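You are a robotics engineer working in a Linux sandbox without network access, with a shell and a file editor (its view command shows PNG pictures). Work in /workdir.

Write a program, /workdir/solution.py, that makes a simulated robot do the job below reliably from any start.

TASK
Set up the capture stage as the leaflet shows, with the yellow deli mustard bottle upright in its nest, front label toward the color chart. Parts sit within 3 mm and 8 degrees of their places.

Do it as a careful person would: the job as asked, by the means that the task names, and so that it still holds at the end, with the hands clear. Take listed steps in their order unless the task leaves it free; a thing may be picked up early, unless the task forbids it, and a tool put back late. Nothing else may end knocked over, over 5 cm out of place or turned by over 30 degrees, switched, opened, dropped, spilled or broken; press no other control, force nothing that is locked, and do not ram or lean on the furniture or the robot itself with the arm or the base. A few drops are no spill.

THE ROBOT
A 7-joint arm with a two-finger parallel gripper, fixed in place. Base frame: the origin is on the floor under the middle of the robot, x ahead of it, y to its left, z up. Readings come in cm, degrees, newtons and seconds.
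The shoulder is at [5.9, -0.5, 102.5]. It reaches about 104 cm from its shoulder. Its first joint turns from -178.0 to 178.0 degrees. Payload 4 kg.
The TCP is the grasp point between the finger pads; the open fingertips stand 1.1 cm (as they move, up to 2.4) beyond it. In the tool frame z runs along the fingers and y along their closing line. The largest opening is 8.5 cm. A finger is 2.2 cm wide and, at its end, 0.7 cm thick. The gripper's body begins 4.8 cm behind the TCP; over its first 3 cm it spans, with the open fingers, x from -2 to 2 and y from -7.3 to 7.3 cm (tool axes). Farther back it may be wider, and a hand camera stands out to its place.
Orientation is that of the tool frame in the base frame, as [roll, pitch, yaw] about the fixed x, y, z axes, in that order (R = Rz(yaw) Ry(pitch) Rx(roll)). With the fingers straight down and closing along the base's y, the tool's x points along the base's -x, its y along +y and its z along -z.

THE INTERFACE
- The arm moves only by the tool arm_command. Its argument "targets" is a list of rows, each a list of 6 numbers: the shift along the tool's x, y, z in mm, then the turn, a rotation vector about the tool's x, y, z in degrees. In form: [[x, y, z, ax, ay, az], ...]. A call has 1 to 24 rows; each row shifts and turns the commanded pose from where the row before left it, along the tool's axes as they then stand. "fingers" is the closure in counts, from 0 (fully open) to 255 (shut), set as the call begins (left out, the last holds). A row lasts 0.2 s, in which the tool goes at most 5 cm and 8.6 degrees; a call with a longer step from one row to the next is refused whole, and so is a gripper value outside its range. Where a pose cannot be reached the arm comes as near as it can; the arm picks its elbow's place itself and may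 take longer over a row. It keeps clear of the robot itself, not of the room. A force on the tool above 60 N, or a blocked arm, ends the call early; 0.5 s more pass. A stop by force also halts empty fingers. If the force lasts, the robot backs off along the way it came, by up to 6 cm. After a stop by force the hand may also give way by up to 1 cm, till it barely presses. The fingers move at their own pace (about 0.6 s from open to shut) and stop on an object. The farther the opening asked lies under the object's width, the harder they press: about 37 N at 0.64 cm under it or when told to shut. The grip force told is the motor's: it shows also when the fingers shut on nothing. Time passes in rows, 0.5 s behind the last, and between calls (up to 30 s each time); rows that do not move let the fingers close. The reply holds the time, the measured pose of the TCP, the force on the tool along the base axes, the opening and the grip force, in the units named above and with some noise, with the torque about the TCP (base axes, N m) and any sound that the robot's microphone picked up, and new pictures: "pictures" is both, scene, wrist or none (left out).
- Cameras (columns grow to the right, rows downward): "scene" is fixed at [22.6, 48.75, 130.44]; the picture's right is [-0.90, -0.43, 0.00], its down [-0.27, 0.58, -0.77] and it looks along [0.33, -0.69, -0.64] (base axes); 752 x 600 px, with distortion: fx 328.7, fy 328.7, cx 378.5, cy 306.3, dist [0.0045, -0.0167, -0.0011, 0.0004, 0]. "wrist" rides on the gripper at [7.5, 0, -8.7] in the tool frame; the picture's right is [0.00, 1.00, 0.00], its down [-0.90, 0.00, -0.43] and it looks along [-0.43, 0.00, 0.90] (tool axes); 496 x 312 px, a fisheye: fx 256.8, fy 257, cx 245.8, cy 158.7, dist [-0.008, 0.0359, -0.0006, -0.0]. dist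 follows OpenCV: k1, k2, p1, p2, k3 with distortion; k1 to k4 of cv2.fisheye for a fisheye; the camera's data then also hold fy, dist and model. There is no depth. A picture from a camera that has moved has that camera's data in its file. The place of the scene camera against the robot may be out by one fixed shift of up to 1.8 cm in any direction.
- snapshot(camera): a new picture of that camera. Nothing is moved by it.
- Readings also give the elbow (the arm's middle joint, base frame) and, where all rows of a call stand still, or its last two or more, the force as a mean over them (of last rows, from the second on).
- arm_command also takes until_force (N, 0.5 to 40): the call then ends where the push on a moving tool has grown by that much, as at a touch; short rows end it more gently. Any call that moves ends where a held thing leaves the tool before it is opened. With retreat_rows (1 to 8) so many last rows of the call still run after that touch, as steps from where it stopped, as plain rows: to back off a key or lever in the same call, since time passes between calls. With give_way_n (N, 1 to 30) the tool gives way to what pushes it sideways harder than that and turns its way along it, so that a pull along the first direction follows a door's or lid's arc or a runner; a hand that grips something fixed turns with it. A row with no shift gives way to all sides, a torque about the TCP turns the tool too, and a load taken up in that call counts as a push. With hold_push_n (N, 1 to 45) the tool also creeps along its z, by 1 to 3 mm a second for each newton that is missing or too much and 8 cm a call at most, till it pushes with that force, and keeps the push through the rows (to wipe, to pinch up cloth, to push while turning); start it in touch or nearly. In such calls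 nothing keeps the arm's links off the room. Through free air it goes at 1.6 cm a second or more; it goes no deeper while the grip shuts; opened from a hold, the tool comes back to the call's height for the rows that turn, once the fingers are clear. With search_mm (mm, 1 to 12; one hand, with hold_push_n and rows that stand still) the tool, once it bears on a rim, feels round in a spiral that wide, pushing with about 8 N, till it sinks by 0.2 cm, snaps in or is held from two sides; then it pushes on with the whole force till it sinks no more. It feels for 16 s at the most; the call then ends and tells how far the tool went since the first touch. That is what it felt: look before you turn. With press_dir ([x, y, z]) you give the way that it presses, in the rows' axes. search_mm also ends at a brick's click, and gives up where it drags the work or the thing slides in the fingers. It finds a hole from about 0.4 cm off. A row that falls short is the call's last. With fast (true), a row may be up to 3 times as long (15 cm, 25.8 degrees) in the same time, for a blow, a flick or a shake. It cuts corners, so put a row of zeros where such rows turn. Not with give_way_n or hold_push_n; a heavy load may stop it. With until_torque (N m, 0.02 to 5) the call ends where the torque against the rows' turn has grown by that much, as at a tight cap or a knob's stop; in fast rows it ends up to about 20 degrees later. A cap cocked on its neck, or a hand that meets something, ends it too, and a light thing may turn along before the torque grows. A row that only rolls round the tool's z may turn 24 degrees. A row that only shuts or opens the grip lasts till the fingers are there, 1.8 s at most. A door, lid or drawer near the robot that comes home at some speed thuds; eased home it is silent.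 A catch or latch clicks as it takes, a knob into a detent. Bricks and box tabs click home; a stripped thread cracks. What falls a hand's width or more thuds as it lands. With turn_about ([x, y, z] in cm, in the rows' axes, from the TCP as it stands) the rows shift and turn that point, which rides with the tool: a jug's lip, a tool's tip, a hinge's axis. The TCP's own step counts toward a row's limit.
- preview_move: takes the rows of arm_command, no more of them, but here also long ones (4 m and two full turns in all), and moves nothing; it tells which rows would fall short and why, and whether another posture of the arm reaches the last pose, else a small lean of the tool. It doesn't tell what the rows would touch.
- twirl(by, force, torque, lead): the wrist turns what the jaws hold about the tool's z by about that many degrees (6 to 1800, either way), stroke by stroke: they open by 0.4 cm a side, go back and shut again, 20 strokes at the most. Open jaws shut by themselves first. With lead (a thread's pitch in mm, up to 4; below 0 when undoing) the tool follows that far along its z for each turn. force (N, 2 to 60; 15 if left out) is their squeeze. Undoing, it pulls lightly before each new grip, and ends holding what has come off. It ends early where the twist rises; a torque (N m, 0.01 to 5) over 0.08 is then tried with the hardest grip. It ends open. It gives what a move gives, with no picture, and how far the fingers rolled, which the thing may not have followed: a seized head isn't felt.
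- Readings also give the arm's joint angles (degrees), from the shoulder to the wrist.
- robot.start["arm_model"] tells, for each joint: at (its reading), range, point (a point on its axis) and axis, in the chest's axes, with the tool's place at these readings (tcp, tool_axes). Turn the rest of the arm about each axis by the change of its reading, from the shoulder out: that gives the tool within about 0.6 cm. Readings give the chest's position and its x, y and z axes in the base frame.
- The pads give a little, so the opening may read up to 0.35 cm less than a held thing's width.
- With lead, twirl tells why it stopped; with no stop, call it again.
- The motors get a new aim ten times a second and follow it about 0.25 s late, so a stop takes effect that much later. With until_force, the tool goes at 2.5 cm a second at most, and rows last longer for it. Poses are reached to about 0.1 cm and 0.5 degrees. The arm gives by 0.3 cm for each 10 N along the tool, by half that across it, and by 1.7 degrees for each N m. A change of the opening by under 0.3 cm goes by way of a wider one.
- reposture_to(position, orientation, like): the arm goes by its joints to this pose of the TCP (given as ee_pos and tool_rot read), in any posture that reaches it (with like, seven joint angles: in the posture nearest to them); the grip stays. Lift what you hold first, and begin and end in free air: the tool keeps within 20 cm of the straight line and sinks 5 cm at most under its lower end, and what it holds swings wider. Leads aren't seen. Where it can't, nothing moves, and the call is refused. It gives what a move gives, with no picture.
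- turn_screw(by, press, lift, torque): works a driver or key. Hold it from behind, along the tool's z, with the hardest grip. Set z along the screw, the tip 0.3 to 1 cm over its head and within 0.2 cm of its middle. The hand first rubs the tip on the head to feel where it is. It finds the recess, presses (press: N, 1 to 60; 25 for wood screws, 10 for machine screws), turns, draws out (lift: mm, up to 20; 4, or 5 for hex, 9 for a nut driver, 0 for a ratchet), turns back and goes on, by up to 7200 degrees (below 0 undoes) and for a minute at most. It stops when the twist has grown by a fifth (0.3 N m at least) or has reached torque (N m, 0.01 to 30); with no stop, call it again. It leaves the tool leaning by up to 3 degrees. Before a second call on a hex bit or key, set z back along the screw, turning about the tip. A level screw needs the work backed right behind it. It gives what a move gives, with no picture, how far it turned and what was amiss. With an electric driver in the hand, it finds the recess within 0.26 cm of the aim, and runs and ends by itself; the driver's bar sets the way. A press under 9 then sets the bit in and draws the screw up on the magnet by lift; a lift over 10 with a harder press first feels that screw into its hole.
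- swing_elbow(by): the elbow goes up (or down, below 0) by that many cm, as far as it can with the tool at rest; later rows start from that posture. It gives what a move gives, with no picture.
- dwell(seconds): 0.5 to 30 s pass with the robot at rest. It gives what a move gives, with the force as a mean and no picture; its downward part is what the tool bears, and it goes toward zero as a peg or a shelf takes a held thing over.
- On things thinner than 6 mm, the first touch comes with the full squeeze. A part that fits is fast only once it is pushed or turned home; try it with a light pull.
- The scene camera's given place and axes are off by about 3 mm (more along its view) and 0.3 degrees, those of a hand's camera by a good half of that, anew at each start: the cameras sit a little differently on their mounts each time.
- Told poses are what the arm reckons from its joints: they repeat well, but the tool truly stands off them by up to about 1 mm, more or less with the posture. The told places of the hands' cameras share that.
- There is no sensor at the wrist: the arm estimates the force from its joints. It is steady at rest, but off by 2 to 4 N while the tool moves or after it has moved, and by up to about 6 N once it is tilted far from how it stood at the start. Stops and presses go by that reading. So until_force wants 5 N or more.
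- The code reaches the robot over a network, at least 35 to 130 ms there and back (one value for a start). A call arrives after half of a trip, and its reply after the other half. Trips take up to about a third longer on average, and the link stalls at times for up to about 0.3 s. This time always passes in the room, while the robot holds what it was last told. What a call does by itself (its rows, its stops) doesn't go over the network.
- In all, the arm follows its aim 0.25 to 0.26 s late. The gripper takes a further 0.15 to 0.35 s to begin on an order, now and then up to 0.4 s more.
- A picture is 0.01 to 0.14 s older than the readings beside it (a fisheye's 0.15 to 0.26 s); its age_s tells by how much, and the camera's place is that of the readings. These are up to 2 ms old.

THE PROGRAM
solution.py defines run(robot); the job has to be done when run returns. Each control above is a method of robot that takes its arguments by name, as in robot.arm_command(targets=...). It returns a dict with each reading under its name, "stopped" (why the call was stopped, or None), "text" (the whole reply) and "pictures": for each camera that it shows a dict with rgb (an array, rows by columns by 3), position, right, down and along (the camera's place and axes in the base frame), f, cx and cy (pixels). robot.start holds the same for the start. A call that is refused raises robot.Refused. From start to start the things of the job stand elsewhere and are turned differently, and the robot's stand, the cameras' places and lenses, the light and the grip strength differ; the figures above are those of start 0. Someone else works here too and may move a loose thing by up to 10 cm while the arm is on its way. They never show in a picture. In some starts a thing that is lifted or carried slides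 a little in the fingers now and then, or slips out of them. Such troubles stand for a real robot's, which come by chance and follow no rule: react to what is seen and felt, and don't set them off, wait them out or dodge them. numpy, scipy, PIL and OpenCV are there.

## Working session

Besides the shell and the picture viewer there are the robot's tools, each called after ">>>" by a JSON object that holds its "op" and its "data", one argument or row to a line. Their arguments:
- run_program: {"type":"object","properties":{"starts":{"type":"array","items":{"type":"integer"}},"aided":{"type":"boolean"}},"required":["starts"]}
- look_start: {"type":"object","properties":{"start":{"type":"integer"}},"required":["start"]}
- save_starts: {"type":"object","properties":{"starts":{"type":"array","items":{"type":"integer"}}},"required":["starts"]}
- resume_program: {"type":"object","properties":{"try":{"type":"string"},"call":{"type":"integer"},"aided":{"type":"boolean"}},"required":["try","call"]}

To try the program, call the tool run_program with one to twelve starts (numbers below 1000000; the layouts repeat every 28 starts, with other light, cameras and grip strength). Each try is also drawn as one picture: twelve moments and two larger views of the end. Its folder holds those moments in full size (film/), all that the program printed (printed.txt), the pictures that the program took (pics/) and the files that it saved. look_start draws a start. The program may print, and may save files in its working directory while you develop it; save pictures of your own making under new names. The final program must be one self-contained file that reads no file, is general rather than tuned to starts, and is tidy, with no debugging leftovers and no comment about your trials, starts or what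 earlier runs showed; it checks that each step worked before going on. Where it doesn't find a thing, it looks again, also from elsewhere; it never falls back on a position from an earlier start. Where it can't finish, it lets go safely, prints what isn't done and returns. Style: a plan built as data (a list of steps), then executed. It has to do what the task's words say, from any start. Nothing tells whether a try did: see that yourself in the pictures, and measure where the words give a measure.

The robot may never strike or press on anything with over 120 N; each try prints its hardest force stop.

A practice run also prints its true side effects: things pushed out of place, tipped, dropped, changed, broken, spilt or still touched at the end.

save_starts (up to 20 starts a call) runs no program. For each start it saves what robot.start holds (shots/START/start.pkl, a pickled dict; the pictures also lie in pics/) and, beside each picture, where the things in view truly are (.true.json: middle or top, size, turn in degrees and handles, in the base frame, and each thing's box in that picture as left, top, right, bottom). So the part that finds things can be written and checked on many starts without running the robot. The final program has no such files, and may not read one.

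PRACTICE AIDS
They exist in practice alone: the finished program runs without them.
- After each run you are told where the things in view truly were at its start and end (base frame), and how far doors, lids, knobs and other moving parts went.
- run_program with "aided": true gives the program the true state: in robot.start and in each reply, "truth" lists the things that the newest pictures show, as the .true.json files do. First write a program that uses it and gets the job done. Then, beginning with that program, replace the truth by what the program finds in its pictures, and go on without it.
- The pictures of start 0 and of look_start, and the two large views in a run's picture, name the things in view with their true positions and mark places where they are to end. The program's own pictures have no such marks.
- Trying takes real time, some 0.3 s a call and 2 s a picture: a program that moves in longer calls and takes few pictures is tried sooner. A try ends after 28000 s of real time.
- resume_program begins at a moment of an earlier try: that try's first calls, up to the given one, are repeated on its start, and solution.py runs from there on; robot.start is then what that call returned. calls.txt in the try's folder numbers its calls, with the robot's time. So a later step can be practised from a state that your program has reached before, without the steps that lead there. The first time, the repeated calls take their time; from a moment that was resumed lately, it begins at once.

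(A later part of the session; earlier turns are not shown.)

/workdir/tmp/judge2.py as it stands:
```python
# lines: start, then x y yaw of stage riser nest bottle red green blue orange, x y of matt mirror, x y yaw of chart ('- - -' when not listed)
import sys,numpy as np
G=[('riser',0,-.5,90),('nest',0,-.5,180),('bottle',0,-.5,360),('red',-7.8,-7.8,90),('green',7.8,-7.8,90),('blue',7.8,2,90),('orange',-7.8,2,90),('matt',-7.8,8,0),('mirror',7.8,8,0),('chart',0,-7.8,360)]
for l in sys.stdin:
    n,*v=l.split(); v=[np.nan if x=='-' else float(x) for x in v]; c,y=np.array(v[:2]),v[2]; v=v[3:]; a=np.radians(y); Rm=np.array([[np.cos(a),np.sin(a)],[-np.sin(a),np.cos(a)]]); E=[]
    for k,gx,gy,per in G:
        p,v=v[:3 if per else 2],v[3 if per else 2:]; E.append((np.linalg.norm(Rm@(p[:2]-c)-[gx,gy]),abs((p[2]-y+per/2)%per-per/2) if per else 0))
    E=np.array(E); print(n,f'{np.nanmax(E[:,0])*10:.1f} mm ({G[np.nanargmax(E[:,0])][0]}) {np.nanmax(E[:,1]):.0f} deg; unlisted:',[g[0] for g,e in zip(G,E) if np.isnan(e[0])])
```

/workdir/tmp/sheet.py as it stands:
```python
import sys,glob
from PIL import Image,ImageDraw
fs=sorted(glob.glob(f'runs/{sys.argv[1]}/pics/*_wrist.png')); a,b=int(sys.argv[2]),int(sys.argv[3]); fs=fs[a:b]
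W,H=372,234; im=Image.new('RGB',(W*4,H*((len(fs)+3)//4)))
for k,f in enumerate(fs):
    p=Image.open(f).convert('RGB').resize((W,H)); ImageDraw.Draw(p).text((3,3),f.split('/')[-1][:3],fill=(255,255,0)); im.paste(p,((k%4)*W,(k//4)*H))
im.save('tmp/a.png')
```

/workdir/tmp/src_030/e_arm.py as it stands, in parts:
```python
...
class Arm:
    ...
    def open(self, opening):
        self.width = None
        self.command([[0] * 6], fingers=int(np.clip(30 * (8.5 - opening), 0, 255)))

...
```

>>> {"op": "run_program", "data": {
  "starts": [116,117,118,119,120,121,122,123]
}}

```text
start 116: the program ran to its end; ended at 675 s after 359 calls; force stops 0; side effects: none; picture: runs/031_start116/film.png
truly, at the start (base frame, cm): capture stage middle [59.0, 13.0, 75.6], turned -90.0 degrees; riser block middle [72.9, -6.4, 76.0], turned 15.0 degrees; bottle nest middle [47.1, -7.7, 75.5], turned -65.0 degrees; deli mustard bottle middle [67.7, 32.4, 83.7], turned -66.0 degrees; red marker cube middle [42.8, 36.4, 75.5], turned 100.0 degrees; green marker cube middle [47.1, 28.4, 75.5], turned 153.0 degrees; blue marker cube middle [50.3, 36.3, 75.5], turned -107.0 degrees; orange marker cube middle [54.3, 57.2, 75.5], turned 92.0 degrees; matt reference ball middle [70.0, -27.5, 78.9], turned -99.0 degrees; mirror reference ball middle [62.0, -25.8, 78.9], turned -124.0 degrees; color chart middle [63.4, -4.3, 77.4], turned -86.0 degrees; small marker board middle [65.0, 40.4, 74.2], turned -83.0 degrees
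truly, at the end (base frame, cm): capture stage middle [59.0, 13.0, 75.6], turned -90.0 degrees; riser block middle [58.5, 13.0, 77.4], turned 0.0 degrees; bottle nest middle [58.5, 13.0, 79.9], turned -90.0 degrees; deli mustard bottle middle [58.6, 12.9, 89.3], turned -90.0 degrees; red marker cube middle [51.2, 20.7, 76.9], turned 90.0 degrees; green marker cube middle [51.2, 5.2, 76.9], turned 90.0 degrees; blue marker cube middle [61.0, 5.2, 76.9], turned 179.0 degrees; orange marker cube middle [61.0, 20.7, 76.9], turned 0.0 degrees; matt reference ball middle [67.0, 20.7, 80.3], turned -54.0 degrees; mirror reference ball middle [67.0, 5.2, 80.3], turned -94.0 degrees; color chart middle [51.2, 13.0, 77.9], turned -90.0 degrees; plywood parts rest middle [63.8, -10.3, 75.0], turned -86.0 degrees; capture stage leaflet middle [92.8, 9.1, 87.3], turned -93.0 degrees
chart: it slipped out of the grip
The stage is set up.

start 117: the program ran to its end; ended at 590 s after 328 calls; force stops 0; side effects: none; picture: runs/031_start117/film.png
truly, at the start (base frame, cm): capture stage middle [68.3, 16.5, 75.6], turned -93.0 degrees; riser block middle [50.7, -17.6, 76.0], turned 154.0 degrees; bottle nest middle [51.9, -3.5, 75.5], turned -47.0 degrees; deli mustard bottle middle [68.8, 34.3, 83.7], turned 40.0 degrees; red marker cube middle [51.7, 30.4, 75.5], turned 42.0 degrees; green marker cube middle [57.7, 60.4, 75.5], turned -167.0 degrees; blue marker cube middle [53.5, 22.7, 75.5], turned -45.0 degrees; orange marker cube middle [55.7, 44.5, 75.5], turned 19.0 degrees; matt reference ball middle [78.4, -4.3, 78.9], turned 70.0 degrees; mirror reference ball middle [48.5, 12.3, 78.9], turned 40.0 degrees; color chart middle [68.0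, -1.0, 77.4], turned -90.0 degrees
truly, at the end (base frame, cm): capture stage middle [68.3, 16.5, 75.6], turned -93.0 degrees; riser block middle [67.9, 16.5, 77.4], turned 177.0 degrees; bottle nest middle [67.9, 16.5, 79.9], turned -94.0 degrees; deli mustard bottle middle [67.8, 16.5, 89.3], turned -93.0 degrees; red marker cube middle [61.1, 24.8, 76.9], turned -4.0 degrees; green marker cube middle [60.1, 9.3, 76.9], turned 176.0 degrees; blue marker cube middle [69.9, 8.7, 76.9], turned -4.0 degrees; matt reference ball middle [76.8, 23.8, 80.3], turned 97.0 degrees; mirror reference ball middle [75.8, 8.3, 80.3], turned 21.0 degrees; color chart middle [60.6, 17.0, 77.9], turned -94.0 degrees; plywood parts rest middle [68.0, -7.0, 75.0], turned -90.0 degrees
nest: it slipped out of the grip
blue cube: it slipped out of the grip
The stage is set up.

start 118: the program ran to its end; ended at 573 s after 317 calls; force stops 0; side effects: none; picture: runs/031_start118/film.png
truly, at the start (base frame, cm): capture stage middle [63.6, 13.0, 75.6], turned -96.0 degrees; riser block middle [47.4, -22.6, 76.0], turned 43.0 degrees; bottle nest middle [46.9, 0.8, 75.5], turned -99.0 degrees; deli mustard bottle middle [70.8, 34.1, 83.7], turned -113.0 degrees; red marker cube middle [49.4, 27.3, 75.5], turned 85.0 degrees; green marker cube middle [52.4, 37.0, 75.5], turned 15.0 degrees; blue marker cube middle [49.2, 49.2, 75.5], turned 26.0 degrees; orange marker cube middle [43.9, 19.5, 75.5], turned -13.0 degrees; matt reference ball middle [72.6, -25.1, 78.9], turned 51.0 degrees; mirror reference ball middle [47.9, -10.8, 78.9], turned -162.0 degrees; color chart middle [62.5, -10.4, 77.4], turned -96.0 degrees; plywood parts rest middle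 [61.8, -16.4, 75.0], turned -96.0 degrees
truly, at the end (base frame, cm): capture stage middle [63.6, 13.0, 75.6], turned -96.0 degrees; riser block middle [63.1, 13.1, 77.4], turned 84.0 degrees; bottle nest middle [63.1, 13.0, 79.9], turned -96.0 degrees; deli mustard bottle middle [63.1, 12.9, 89.3], turned -96.0 degrees; red marker cube middle [56.7, 21.5, 76.9], turned 84.0 degrees; green marker cube middle [55.1, 6.0, 76.9], turned -6.0 degrees; blue marker cube middle [64.9, 5.1, 76.9], turned -6.0 degrees; matt reference ball middle [72.4, 19.9, 80.3], turned 91.0 degrees; mirror reference ball middle [70.8, 4.4, 80.3], turned -138.0 degrees; color chart middle [55.9, 13.8, 77.9], turned -96.0 degrees; plywood parts rest middle [61.8, -16.4, 75.0], turned -96.0 degrees; capture stage leaflet middle [92.6, 15.6, 87.3], turned -82.0 degrees
nest: it slipped out of the grip
The stage is set up.

start 119: the program ran to its end; ended at 537 s after 306 calls; force stops 0; side effects: none; picture: runs/031_start119/film.png
truly, at the start (base frame, cm): capture stage middle [65.4, 7.1, 75.6], turned -90.0 degrees; riser block middle [58.4, -26.0, 76.0], turned 155.0 degrees; bottle nest middle [63.8, -13.9, 75.5], turned -108.0 degrees; deli mustard bottle middle [77.5, 31.7, 83.7], turned 96.0 degrees; red marker cube middle [54.3, 24.5, 75.5], turned 145.0 degrees; green marker cube middle [61.3, 36.3, 75.5], turned 31.0 degrees; blue marker cube middle [61.2, 45.5, 75.5], turned -173.0 degrees; orange marker cube middle [63.4, 24.7, 75.5], turned 155.0 degrees; matt reference ball middle [77.9, -23.0, 79.8], turned -33.0 degrees; mirror reference ball middle [55.4, -9.7, 78.9], turned -71.0 degrees; color chart middle [74.4, -15.5, 77.4],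 turned -83.0 degrees
truly, at the end (base frame, cm): capture stage middle [65.4, 7.1, 75.6], turned -90.0 degrees; riser block middle [64.9, 7.0, 77.4], turned 179.0 degrees; bottle nest middle [64.9, 7.0, 79.9], turned -91.0 degrees; deli mustard bottle middle [64.9, 7.1, 89.3], turned -90.0 degrees; red marker cube middle [57.7, 14.9, 76.9], turned 179.0 degrees; green marker cube middle [57.6, -0.7, 76.9], turned 0.0 degrees; blue marker cube middle [67.4, -0.7, 76.9], turned 180.0 degrees; matt reference ball middle [73.5, 14.8, 80.3], turned -3.0 degrees; mirror reference ball middle [73.3, -0.8, 80.3], turned -56.0 degrees; color chart middle [57.7, 7.1, 77.9], turned -90.0 degrees; plywood parts rest middle [75.0, -21.4, 75.0], turned -83.0 degrees
The stage is set up.

start 120: the program ran to its end; ended at 628 s after 343 calls; force stops 0; side effects: none; picture: runs/031_start120/film.png
truly, at the start (base frame, cm): capture stage middle [55.4, 18.5, 75.6], turned -2.0 degrees; riser block middle [54.6, -17.8, 76.0], turned -92.0 degrees; bottle nest middle [53.2, -1.4, 75.5], turned 17.0 degrees; deli mustard bottle middle [64.2, 41.9, 83.7], turned -64.0 degrees; red marker cube middle [51.5, 39.7, 75.5], turned 40.0 degrees; green marker cube middle [47.6, 34.0, 75.5], turned -108.0 degrees; blue marker cube middle [51.5, 64.4, 75.5], turned -155.0 degrees; orange marker cube middle [52.3, 47.9, 75.5], turned 20.0 degrees; matt reference ball middle [63.2, -23.4, 78.9], turned -149.0 degrees; mirror reference ball middle [73.7, -4.2, 75.9], turned 91.0 degrees; color chart middle [66.4, 0.1, 77.4], turned -89.0 degrees; plywood parts rest middle [66.5, -5.9, 75.0], turned -89.0 degrees
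truly, at the end (base frame, cm): capture stage middle [55.4, 18.5, 75.6], turned -2.0 degrees; riser block middle [55.4, 17.9, 77.4], turned -92.0 degrees; bottle nest middle [55.4, 18.0, 79.9], turned -2.0 degrees; deli mustard bottle middle [55.4, 18.1, 89.3], turned -2.0 degrees; red marker cube middle [47.4, 10.9, 76.9], turned -2.0 degrees; green marker cube middle [62.9, 10.5, 76.9], turned 178.0 degrees; blue marker cube middle [63.3, 20.3, 76.9], turned 178.0 degrees; orange marker cube middle [47.7, 20.6, 76.9], turned -1.0 degrees; matt reference ball middle [47.8, 26.7, 80.3], turned -90.0 degrees; mirror reference ball middle [63.4, 26.3, 80.3], turned 7.0 degrees; color chart middle [55.2, 10.7, 77.9], turned -3.0 degrees; capture stage leaflet middle [89.1, 25.1, 87.3], turned -97.0 degrees; small marker board middle [64.2, 41.9, 74.2], turned -89.0 degrees; plywood parts rest middle [66.5, -5.9, 75.0], turned -89.0 degrees
The stage is set up.

start 121: the program ran to its end; ended at 521 s after 290 calls; force stops 0; side effects: none; picture: runs/031_start121/film.png
truly, at the start (base frame, cm): capture stage middle [53.1, 21.8, 75.6], turned -94.0 degrees; riser block middle [51.6, -19.1, 76.0], turned -149.0 degrees; bottle nest middle [45.3, 1.5, 75.5], turned -90.0 degrees; deli mustard bottle middle [55.7, 39.0, 83.7], turned 2.0 degrees; red marker cube middle [36.5, 12.5, 75.5], turned 102.0 degrees; green marker cube middle [41.0, 46.4, 75.5], turned 16.0 degrees; blue marker cube middle [56.9, 65.5, 75.5], turned 49.0 degrees; orange marker cube middle [41.0, 40.2, 75.5], turned -25.0 degrees; matt reference ball middle [38.5, -19.9, 78.9], turned -111.0 degrees; mirror reference ball middle [52.8, 0.1, 78.9], turned -54.0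 degrees; color chart middle [66.3, 3.7, 77.4], turned -92.0 degrees
truly, at the end (base frame, cm): capture stage middle [53.1, 21.8, 75.6], turned -94.0 degrees; riser block middle [52.6, 21.8, 77.4], turned -94.0 degrees; bottle nest middle [52.6, 21.7, 79.9], turned 86.0 degrees; deli mustard bottle middle [52.7, 21.7, 89.3], turned -95.0 degrees; red marker cube middle [46.0, 30.1, 76.9], turned 86.0 degrees; green marker cube middle [44.8, 14.6, 76.9], turned -4.0 degrees; blue marker cube middle [54.5, 13.8, 76.9], turned 86.0 degrees; orange marker cube middle [55.7, 29.4, 76.9], turned -94.0 degrees; matt reference ball middle [61.6, 28.9, 80.3], turned -56.0 degrees; mirror reference ball middle [60.5, 13.4, 80.3], turned -44.0 degrees; color chart middle [45.4, 22.3, 77.9], turned -94.0 degrees; plywood parts rest middle [66.1, -2.3, 75.0], turned -92.0 degrees; capture stage leaflet middle [89.4, 25.8, 87.3], turned -83.0 degrees
The stage is set up.

start 122: the program ran to its end; ended at 507 s after 284 calls; force stops 0; side effects: none; picture: runs/031_start122/film.png
truly, at the start (base frame, cm): capture stage middle [62.6, 23.7, 75.6], turned -96.0 degrees; riser block middle [44.6, -3.0, 76.0], turned -15.0 degrees; bottle nest middle [52.6, -1.4, 75.5], turned -88.0 degrees; deli mustard bottle middle [62.6, 51.4, 83.7], turned 130.0 degrees; red marker cube middle [47.2, 42.2, 75.5], turned -147.0 degrees; green marker cube middle [46.4, 48.7, 75.5], turned 154.0 degrees; blue marker cube middle [43.9, 59.2, 75.5], turned 86.0 degrees; orange marker cube middle [47.5, 25.1, 75.5], turned -138.0 degrees; matt reference ball middle [75.3, -6.5, 78.9], turned -169.0 degrees; mirror reference ball middle [55.2, 8.1, 78.9],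 turned 21.0 degrees; color chart middle [67.9, 0.8, 77.4], turned -100.0 degrees; plywood parts rest middle [66.9, -5.1, 75.0], turned -100.0 degrees
truly, at the end (base frame, cm): capture stage middle [62.6, 23.7, 75.6], turned -96.0 degrees; riser block middle [62.2, 23.8, 77.4], turned -6.0 degrees; bottle nest middle [62.2, 23.8, 79.9], turned -96.0 degrees; deli mustard bottle middle [62.2, 23.7, 89.3], turned -96.0 degrees; red marker cube middle [55.6, 32.2, 76.9], turned 174.0 degrees; green marker cube middle [54.1, 16.7, 76.9], turned 175.0 degrees; blue marker cube middle [63.9, 15.7, 76.9], turned 175.0 degrees; orange marker cube middle [65.4, 31.3, 76.9], turned -95.0 degrees; matt reference ball middle [71.3, 30.8, 80.3], turned -145.0 degrees; mirror reference ball middle [69.8, 15.2, 80.3], turned 30.0 degrees; color chart middle [54.9, 24.4, 77.9], turned -95.0 degrees; capture stage leaflet middle [87.2, 23.7, 87.3], turned -87.0 degrees; plywood parts rest middle [66.9, -5.1, 75.0], turned -100.0 degrees
The stage is set up.

start 123: the program ran to its end; ended at 633 s after 372 calls; force stops 0; side effects: none; picture: runs/031_start123/film.png
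truly, at the start (base frame, cm): capture stage middle [61.1, 22.7, 75.6], turned -91.0 degrees; riser block middle [65.2, -18.0, 76.0], turned -87.0 degrees; bottle nest middle [48.0, 2.7, 75.5], turned -88.0 degrees; deli mustard bottle middle [61.9, 39.1, 83.7], turned 9.0 degrees; red marker cube middle [44.0, 33.6, 75.5], turned -122.0 degrees; green marker cube middle [42.9, 52.4, 75.5], turned -116.0 degrees; blue marker cube middle [44.4, 46.1, 75.5], turned -119.0 degrees; orange marker cube middle [50.1, 55.5, 75.5], turned 173.0 degrees; matt reference ball middle [60.9, -5.6, 79.8], turned -86.0 degrees; mirror reference ball middle [71.5, 6.7, 78.9], turned -132.0 degrees; color chart middle [62.0, 5.5, 77.4], turned -87.0 degrees
truly, at the end (base frame, cm): capture stage middle [61.1, 22.7, 75.6], turned -91.0 degrees; riser block middle [60.7, 22.7, 77.4], turned -91.0 degrees; bottle nest middle [60.6, 22.7, 79.9], turned -91.0 degrees; deli mustard bottle middle [60.6, 22.7, 89.3], turned -91.0 degrees; red marker cube middle [53.5, 30.6, 76.9], turned -91.0 degrees; green marker cube middle [53.2, 15.1, 76.9], turned 179.0 degrees; blue marker cube middle [63.0, 14.9, 76.9], turned -91.0 degrees; orange marker cube middle [63.3, 30.4, 76.9], turned 179.0 degrees; matt reference ball middle [69.4, 30.3, 80.3], turned -128.0 degrees; mirror reference ball middle [69.0, 14.7, 80.3], turned -118.0 degrees; color chart middle [53.4, 22.8, 77.9], turned -91.0 degrees; plywood parts rest middle [62.3, -0.4, 75.0], turned -87.0 degrees; capture stage leaflet middle [91.5, 19.8, 87.3], turned -91.0 degrees
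matt ball: it sits in the fingers so that it cannot be put there
The stage is set up.
```

```bash
cd /workdir; python3 tmp/judge2.py <<'EOF'
116 59.0 13.0 -90 58.5 13.0 0 58.5 13.0 -90 58.6 12.9 -90 51.2 20.7 90 51.2 5.2 90 61.0 5.2 179 61.0 20.7 0 67.0 20.7 67.0 5.2 51.2 13.0 -90
117 68.3 16.5 -93 67.9 16.5 177 67.9 16.5 -94 67.8 16.5 -93 61.1 24.8 -4 60.1 9.3 176 69.9 8.7 -4 - - - 76.8 23.8 75.8 8.3 60.6 17.0 -94
118 63.6 13.0 -96 63.1 13.1 84 63.1 13.0 -96 63.1 12.9 -96 56.7 21.5 84 55.1 6.0 -6 64.9 5.1 -6 - - - 72.4 19.9 70.8 4.4 55.9 13.8 -96
119 65.4 7.1 -90 64.9 7.0 179 64.9 7.0 -91 64.9 7.1 -90 57.7 14.9 179 57.6 -0.7 0 67.4 -0.7 180 - - - 73.5 14.8 73.3 -0.8 57.7 7.1 -90
120 55.4 18.5 -2 55.4 17.9 -92 55.4 18.0 -2 55.4 18.1 -2 47.4 10.9 -2 62.9 10.5 178 63.3 20.3 178 47.7 20.6 -1 47.8 26.7 63.4 26.3 55.2 10.7 -3
121 53.1 21.8 -94 52.6 21.8 -94 52.6 21.7 86 52.7 21.7 -95 46.0 30.1 86 44.8 14.6 -4 54.5 13.8 86 55.7 29.4 -94 61.6 28.9 60.5 13.4 45.4 22.3 -94
122 62.6 23.7 -96 62.2 23.8 -6 62.2 23.8 -96 62.2 23.7 -96 55.6 32.2 174 54.1 16.7 175 63.9 15.7 175 65.4 31.3 -95 71.3 30.8 69.8 15.2 54.9 24.4 -95
123 61.1 22.7 -91 60.7 22.7 -91 60.6 22.7 -91 60.6 22.7 -91 53.5 30.6 -91 53.2 15.1 179 63.0 14.9 -91 63.3 30.4 179 69.4 30.3 69.0 14.7 53.4 22.8 -91
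EOF
python3 - <<'EOF'
from PIL import Image
import glob
im=Image.new('RGB',(496*3,312*4))
for k,r in enumerate(['030_start109','031_start117','031_start118','031_start119']):
    fs=sorted(glob.glob(f'/workdir/runs/{r}/pics/*_wrist.png'))[-3:]
    for j,f in enumerate(fs): im.paste(Image.open(f).convert('RGB'),(j*496,k*312))
im.save('/workdir/tmp/a.png')
EOF
```

```text
116 1.4 mm (bottle) 1 deg; unlisted: []
117 2.1 mm (red) 1 deg; unlisted: ['orange']
118 1.5 mm (bottle) 0 deg; unlisted: ['orange']
119 1.4 mm (mirror) 1 deg; unlisted: ['orange']
120 1.7 mm (orange) 1 deg; unlisted: []
121 1.7 mm (bottle) 1 deg; unlisted: []
122 1.9 mm (matt) 1 deg; unlisted: []
123 1.8 mm (matt) 0 deg; unlisted: []
```

View /workdir/tmp/a.png

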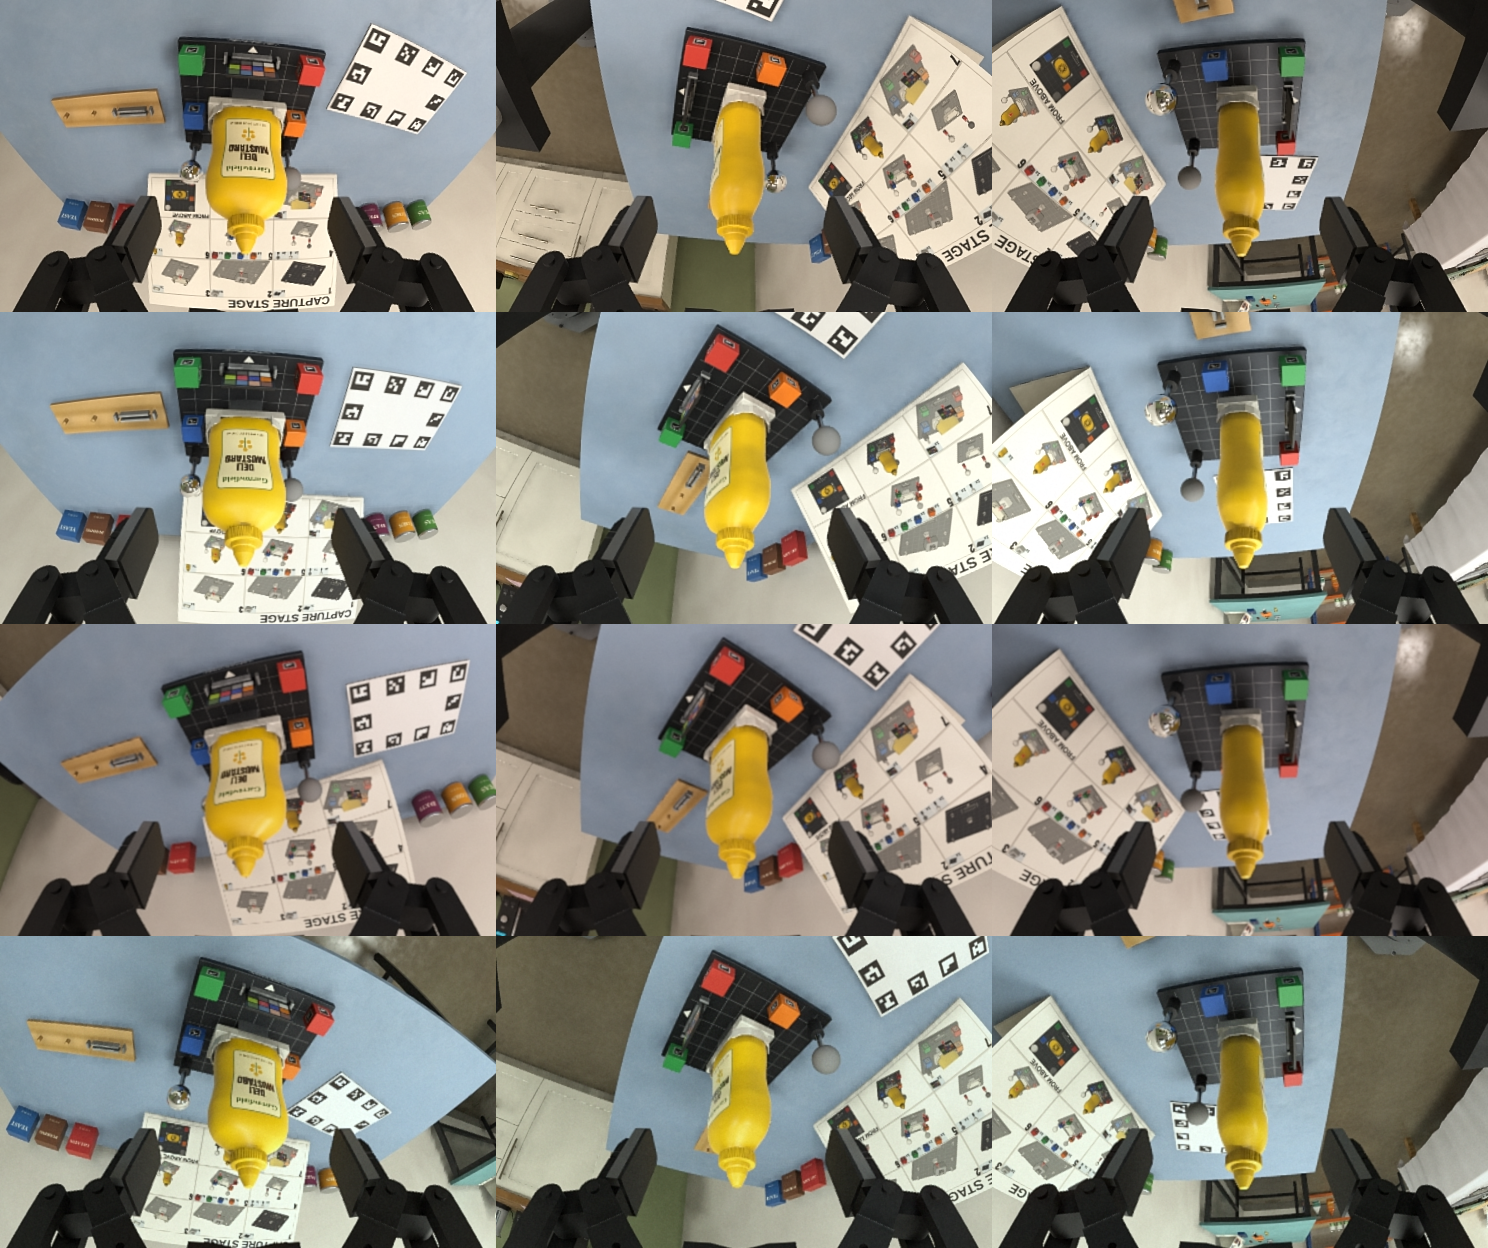

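>>> {"op": "run_program", "data": {
  "starts": [124,125,126,127,128,129]
}}

```text
start 124: the program ran to its end; ended at 538 s after 289 calls; force stops 0; side effects: none; picture: runs/032_start124/film.png
truly, at the start (base frame, cm): capture stage middle [51.7, 23.1, 75.6], turned -86.0 degrees; riser block middle [73.1, -6.3, 76.0], turned 17.0 degrees; bottle nest middle [47.4, 1.8, 75.5], turned -62.0 degrees; deli mustard bottle middle [55.1, 39.4, 83.7], turned -167.0 degrees; red marker cube middle [43.9, 56.1, 75.5], turned -12.0 degrees; green marker cube middle [44.3, 43.7, 75.5], turned 96.0 degrees; blue marker cube middle [46.4, 63.3, 75.5], turned 42.0 degrees; orange marker cube middle [42.2, 49.9, 75.5], turned 81.0 degrees; matt reference ball middle [57.1, -3.3, 79.8], turned 59.0 degrees; mirror reference ball middle [41.1, -13.3, 78.9], turned 23.0 degrees; color chart middle [59.2, 4.2, 77.4], turned -91.0 degrees; plywood parts rest middle [59.1, -1.8, 75.0], turned -91.0 degrees; small marker board middle [57.0, 47.9, 74.2], turned -93.0 degrees; capture stage leaflet middle [86.0, 26.6, 87.3], turned -92.0 degrees
truly, at the end (base frame, cm): capture stage middle [51.7, 23.1, 75.6], turned -86.0 degrees; bottle nest middle [51.1, 23.1, 79.9], turned -86.0 degrees; deli mustard bottle middle [51.2, 23.1, 89.3], turned -85.0 degrees; red marker cube middle [43.3, 30.4, 76.9], turned -86.0 degrees; green marker cube middle [44.5, 14.8, 76.9], turned 95.0 degrees; blue marker cube middle [54.2, 15.5, 76.9], turned 95.0 degrees; orange marker cube middle [53.1, 31.0, 76.9], turned 4.0 degrees; matt reference ball middle [59.0, 31.5, 80.3], turned 94.0 degrees; mirror reference ball middle [60.2, 15.9, 80.3], turned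 57.0 degrees; color chart middle [43.9, 22.6, 77.9], turned -86.0 degrees; plywood parts rest middle [59.1, -1.8, 75.0], turned -91.0 degrees; capture stage leaflet middle [86.0, 26.6, 87.3], turned -92.0 degrees
The stage is set up.

start 125: the program ran to its end; ended at 630 s after 330 calls; force stops 0; side effects: none; picture: runs/032_start125/film.png
truly, at the start (base frame, cm): capture stage middle [59.9, 9.5, 75.6], turned 14.0 degrees; riser block middle [51.3, -23.1, 76.0], turned 131.0 degrees; bottle nest middle [48.1, -12.2, 75.5], turned -29.0 degrees; deli mustard bottle middle [67.3, 34.3, 83.7], turned -65.0 degrees; red marker cube middle [45.9, 30.1, 75.5], turned 160.0 degrees; green marker cube middle [51.9, 27.2, 75.5], turned -137.0 degrees; blue marker cube middle [43.7, 0.6, 75.5], turned 70.0 degrees; orange marker cube middle [76.9, 37.3, 75.5], turned -90.0 degrees; matt reference ball middle [69.6, -8.1, 78.9], turned -29.0 degrees; mirror reference ball middle [78.7, -22.4, 78.9], turned -64.0 degrees; color chart middle [63.0, -11.0, 77.4], turned -90.0 degrees; small marker board middle [67.3, 34.3, 74.2], turned -90.0 degrees
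truly, at the end (base frame, cm): capture stage middle [59.9, 9.5, 75.6], turned 14.0 degrees; riser block middle [60.0, 9.0, 77.4], turned -167.0 degrees; bottle nest middle [60.1, 9.0, 79.9], turned 13.0 degrees; deli mustard bottle middle [60.1, 8.9, 89.3], turned 14.0 degrees; red marker cube middle [54.1, 0.1, 76.9], turned 103.0 degrees; green marker cube middle [69.3, 3.7, 76.9], turned -166.0 degrees; blue marker cube middle [67.0, 13.2, 76.9], turned 104.0 degrees; orange marker cube middle [51.9, 9.6, 76.9], turned -76.0 degrees; matt reference ball middle [50.4, 15.4, 80.3], turned 0.0 degrees; mirror reference ball middle [65.7, 19.1, 80.3], turned -27.0 degrees; color chart middle [61.7, 1.9, 77.9], turned 13.0 degrees; capture stage leaflet middle [91.6, 11.1, 87.3], turned -84.0 degrees; small marker board middle [67.3, 34.3, 74.2], turned -90.0 degrees; plywood parts rest middle [63.0, -17.0, 75.0], turned -90.0 degrees
The stage is set up.

start 126: the program ran to its end; ended at 3802 s after 1371 calls; force stops 0; side effects: none; picture: runs/032_start126/film.png
truly, at the start (base frame, cm): capture stage middle [61.9, 18.2, 75.6], turned 92.0 degrees; riser block middle [80.9, 9.3, 76.0], turned 13.0 degrees; bottle nest middle [53.8, -1.6, 75.5], turned 101.0 degrees; deli mustard bottle middle [72.6, 38.8, 83.7], turned -176.0 degrees; red marker cube middle [58.6, 51.4, 75.5], turned -148.0 degrees; green marker cube middle [49.1, 51.9, 75.5], turned 13.0 degrees; blue marker cube middle [58.1, 43.7, 75.5], turned -163.0 degrees; orange marker cube middle [51.0, 39.1, 75.5], turned 134.0 degrees; matt reference ball middle [60.9, -12.8, 78.9], turned 44.0 degrees; mirror reference ball middle [53.5, -13.4, 78.9], turned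 175.0 degrees; color chart middle [70.7, -2.2, 77.4], turned -75.0 degrees
truly, at the end (base frame, cm): capture stage middle [61.9, 18.2, 75.6], turned 92.0 degrees; riser block middle [62.4, 18.3, 77.4], turned 3.0 degrees; bottle nest middle [62.3, 18.2, 79.9], turned 93.0 degrees; deli mustard bottle middle [62.4, 18.1, 89.3], turned 93.0 degrees; red marker cube middle [70.0, 10.7, 76.9], turned -178.0 degrees; green marker cube middle [69.3, 26.3, 76.9], turned 3.0 degrees; blue marker cube middle [59.6, 25.9, 76.9], turned -178.0 degrees; orange marker cube middle [60.2, 10.3, 76.9], turned 93.0 degrees; matt reference ball middle [54.2, 10.1, 80.3], turned 76.0 degrees; mirror reference ball middle [53.5, 25.7, 80.3], turned -138.0 degrees; color chart middle [69.6, 18.6, 77.9], turned 93.0 degrees
last look: it is not to be seen
last look: it is not to be seen
chart: it is not to be seen
chart: it is not to be seen
chart: it is not to be seen
chart: it is not to be seen
chart: it is not to be seen
chart: it is not to be seen
chart: it is not to be seen
chart: it is not to be seen
chart: it is not to be seen
chart: there is no way to grip it and bring it to its place
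chart: it is not to be seen
chart: there is no way to grip it and bring it to its place
chart: giving up
Not done: chart.

start 127: the program ran to its end; ended at 513 s after 288 calls; force stops 0; side effects: none; picture: runs/032_start127/film.png
truly, at the start (base frame, cm): capture stage middle [60.1, 27.3, 75.6], turned -93.0 degrees; riser block middle [44.5, 21.9, 76.0], turned 105.0 degrees; bottle nest middle [49.6, 2.8, 75.5], turned 34.0 degrees; deli mustard bottle middle [64.5, 46.7, 83.7], turned 127.0 degrees; red marker cube middle [45.0, 54.8, 75.5], turned -116.0 degrees; green marker cube middle [46.6, 66.3, 75.5], turned 109.0 degrees; blue marker cube middle [46.1, 40.4, 75.5], turned 20.0 degrees; orange marker cube middle [51.1, 48.9, 75.5], turned 98.0 degrees; matt reference ball middle [66.4, -16.6, 78.9], turned 31.0 degrees; mirror reference ball middle [75.6, 18.5, 78.9], turned 54.0 degrees; color chart middle [63.0, 9.0, 77.4], turned -90.0 degrees; plywood parts rest middle [63.0, 3.0, 75.0], turned -90.0 degrees
truly, at the end (base frame, cm): capture stage middle [60.1, 27.3, 75.6], turned -93.0 degrees; riser block middle [59.6, 27.3, 77.4], turned 88.0 degrees; bottle nest middle [59.6, 27.3, 79.9], turned 87.0 degrees; deli mustard bottle middle [59.6, 27.3, 89.3], turned -93.0 degrees; red marker cube middle [52.7, 35.5, 76.9], turned 177.0 degrees; green marker cube middle [51.9, 19.9, 76.9], turned 87.0 degrees; blue marker cube middle [61.6, 19.4, 76.9], turned -3.0 degrees; orange marker cube middle [62.5, 34.9, 76.9], turned 87.0 degrees; matt reference ball middle [68.4, 34.7, 80.3], turned 73.0 degrees; mirror reference ball middle [67.7, 19.1, 80.3], turned 52.0 degrees; color chart middle [52.3, 27.7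, 77.9], turned -93.0 degrees; plywood parts rest middle [63.0, 3.0, 75.0], turned -90.0 degrees; capture stage leaflet middle [91.1, 25.6, 87.3], turned -92.0 degrees
The stage is set up.

start 128: the program ran to its end; ended at 761 s after 384 calls; force stops 0; side effects: none; picture: runs/032_start128/film.png
truly, at the start (base frame, cm): capture stage middle [57.1, 17.9, 75.6], turned -92.0 degrees; riser block middle [65.7, 3.4, 76.0], turned 89.0 degrees; bottle nest middle [43.4, -1.9, 75.5], turned -53.0 degrees; deli mustard bottle middle [58.9, 37.2, 83.7], turned 77.0 degrees; red marker cube middle [45.0, 36.4, 75.5], turned -164.0 degrees; green marker cube middle [43.3, 42.9, 75.5], turned -52.0 degrees; blue marker cube middle [40.5, 9.9, 75.5], turned 44.0 degrees; orange marker cube middle [46.0, 65.6, 75.5], turned -66.0 degrees; matt reference ball middle [56.8, -23.3, 78.9], turned 41.0 degrees; mirror reference ball middle [46.0, -16.1, 78.9], turned -128.0 degrees; color chart middle [58.0, -1.0, 77.4], turned -90.0 degrees; small marker board middle [60.3, 43.8, 74.2], turned -91.0 degrees
truly, at the end (base frame, cm): capture stage middle [57.1, 17.9, 75.6], turned -92.0 degrees; riser block middle [56.6, 17.9, 77.4], turned 89.0 degrees; bottle nest middle [56.6, 17.9, 79.9], turned -92.0 degrees; deli mustard bottle middle [56.6, 17.8, 89.3], turned -92.0 degrees; red marker cube middle [49.5, 25.9, 76.9], turned 178.0 degrees; green marker cube middle [49.1, 10.3, 76.9], turned -92.0 degrees; blue marker cube middle [58.8, 10.0, 76.9], turned 89.0 degrees; orange marker cube middle [59.3, 25.6, 76.9], turned 178.0 degrees; matt reference ball middle [65.4, 25.4, 80.3], turned 84.0 degrees; mirror reference ball middle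 [64.8, 9.8, 80.3], turned -99.0 degrees; color chart middle [49.3, 18.2, 77.9], turned -91.0 degrees; plywood parts rest middle [58.0, -7.0, 75.0], turned -90.0 degrees; capture stage leaflet middle [86.9, 16.7, 87.3], turned -74.0 degrees
nest: the fingers met something on their way down
The stage is set up.

start 129: the program ran to its end; ended at 550 s after 321 calls; force stops 0; side effects: none; picture: runs/032_start129/film.png
truly, at the start (base frame, cm): capture stage middle [69.0, 13.0, 75.6], turned -90.0 degrees; riser block middle [52.8, 7.4, 76.0], turned 133.0 degrees; bottle nest middle [59.1, -7.4, 75.5], turned 6.0 degrees; deli mustard bottle middle [74.4, 29.8, 83.7], turned 131.0 degrees; red marker cube middle [62.7, 44.1, 75.5], turned -140.0 degrees; green marker cube middle [67.5, 57.4, 75.5], turned 72.0 degrees; blue marker cube middle [62.8, 31.8, 75.5], turned 136.0 degrees; orange marker cube middle [55.3, 24.7, 75.5], turned -63.0 degrees; matt reference ball middle [63.8, -15.7, 78.9], turned -38.0 degrees; mirror reference ball middle [86.7, -11.9, 78.9], turned 177.0 degrees; color chart middle [73.1, -9.1, 77.4], turned -90.0 degrees; small marker board middle [75.5, 36.3, 74.2], turned -96.0 degrees
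truly, at the end (base frame, cm): capture stage middle [69.0, 13.0, 75.6], turned -90.0 degrees; riser block middle [68.5, 13.0, 77.4], turned 180.0 degrees; bottle nest middle [68.5, 13.0, 79.9], turned 90.0 degrees; deli mustard bottle middle [68.5, 13.0, 89.3], turned -89.0 degrees; red marker cube middle [61.3, 20.8, 76.9], turned 90.0 degrees; green marker cube middle [61.2, 5.2, 76.9], turned 90.0 degrees; blue marker cube middle [71.1, 5.1, 76.9], turned 90.0 degrees; matt reference ball middle [77.0, 20.8, 80.3], turned -8.0 degrees; mirror reference ball middle [77.0, 5.2, 80.3], turned -168.0 degrees; color chart middle [61.2, 12.9, 77.9], turned -90.0 degrees; plywood parts rest middle [73.2, -15.1, 75.0], turned -90.0 degrees
The stage is set up.
```

```bash
cd /workdir; cmp solution.py tmp/solution_030.py && echo same; ls runs/032_start126/pics/*_wrist.png | wc -l; python3 tmp/sheet.py 032_start126 54 74
```

```text
same
493
```

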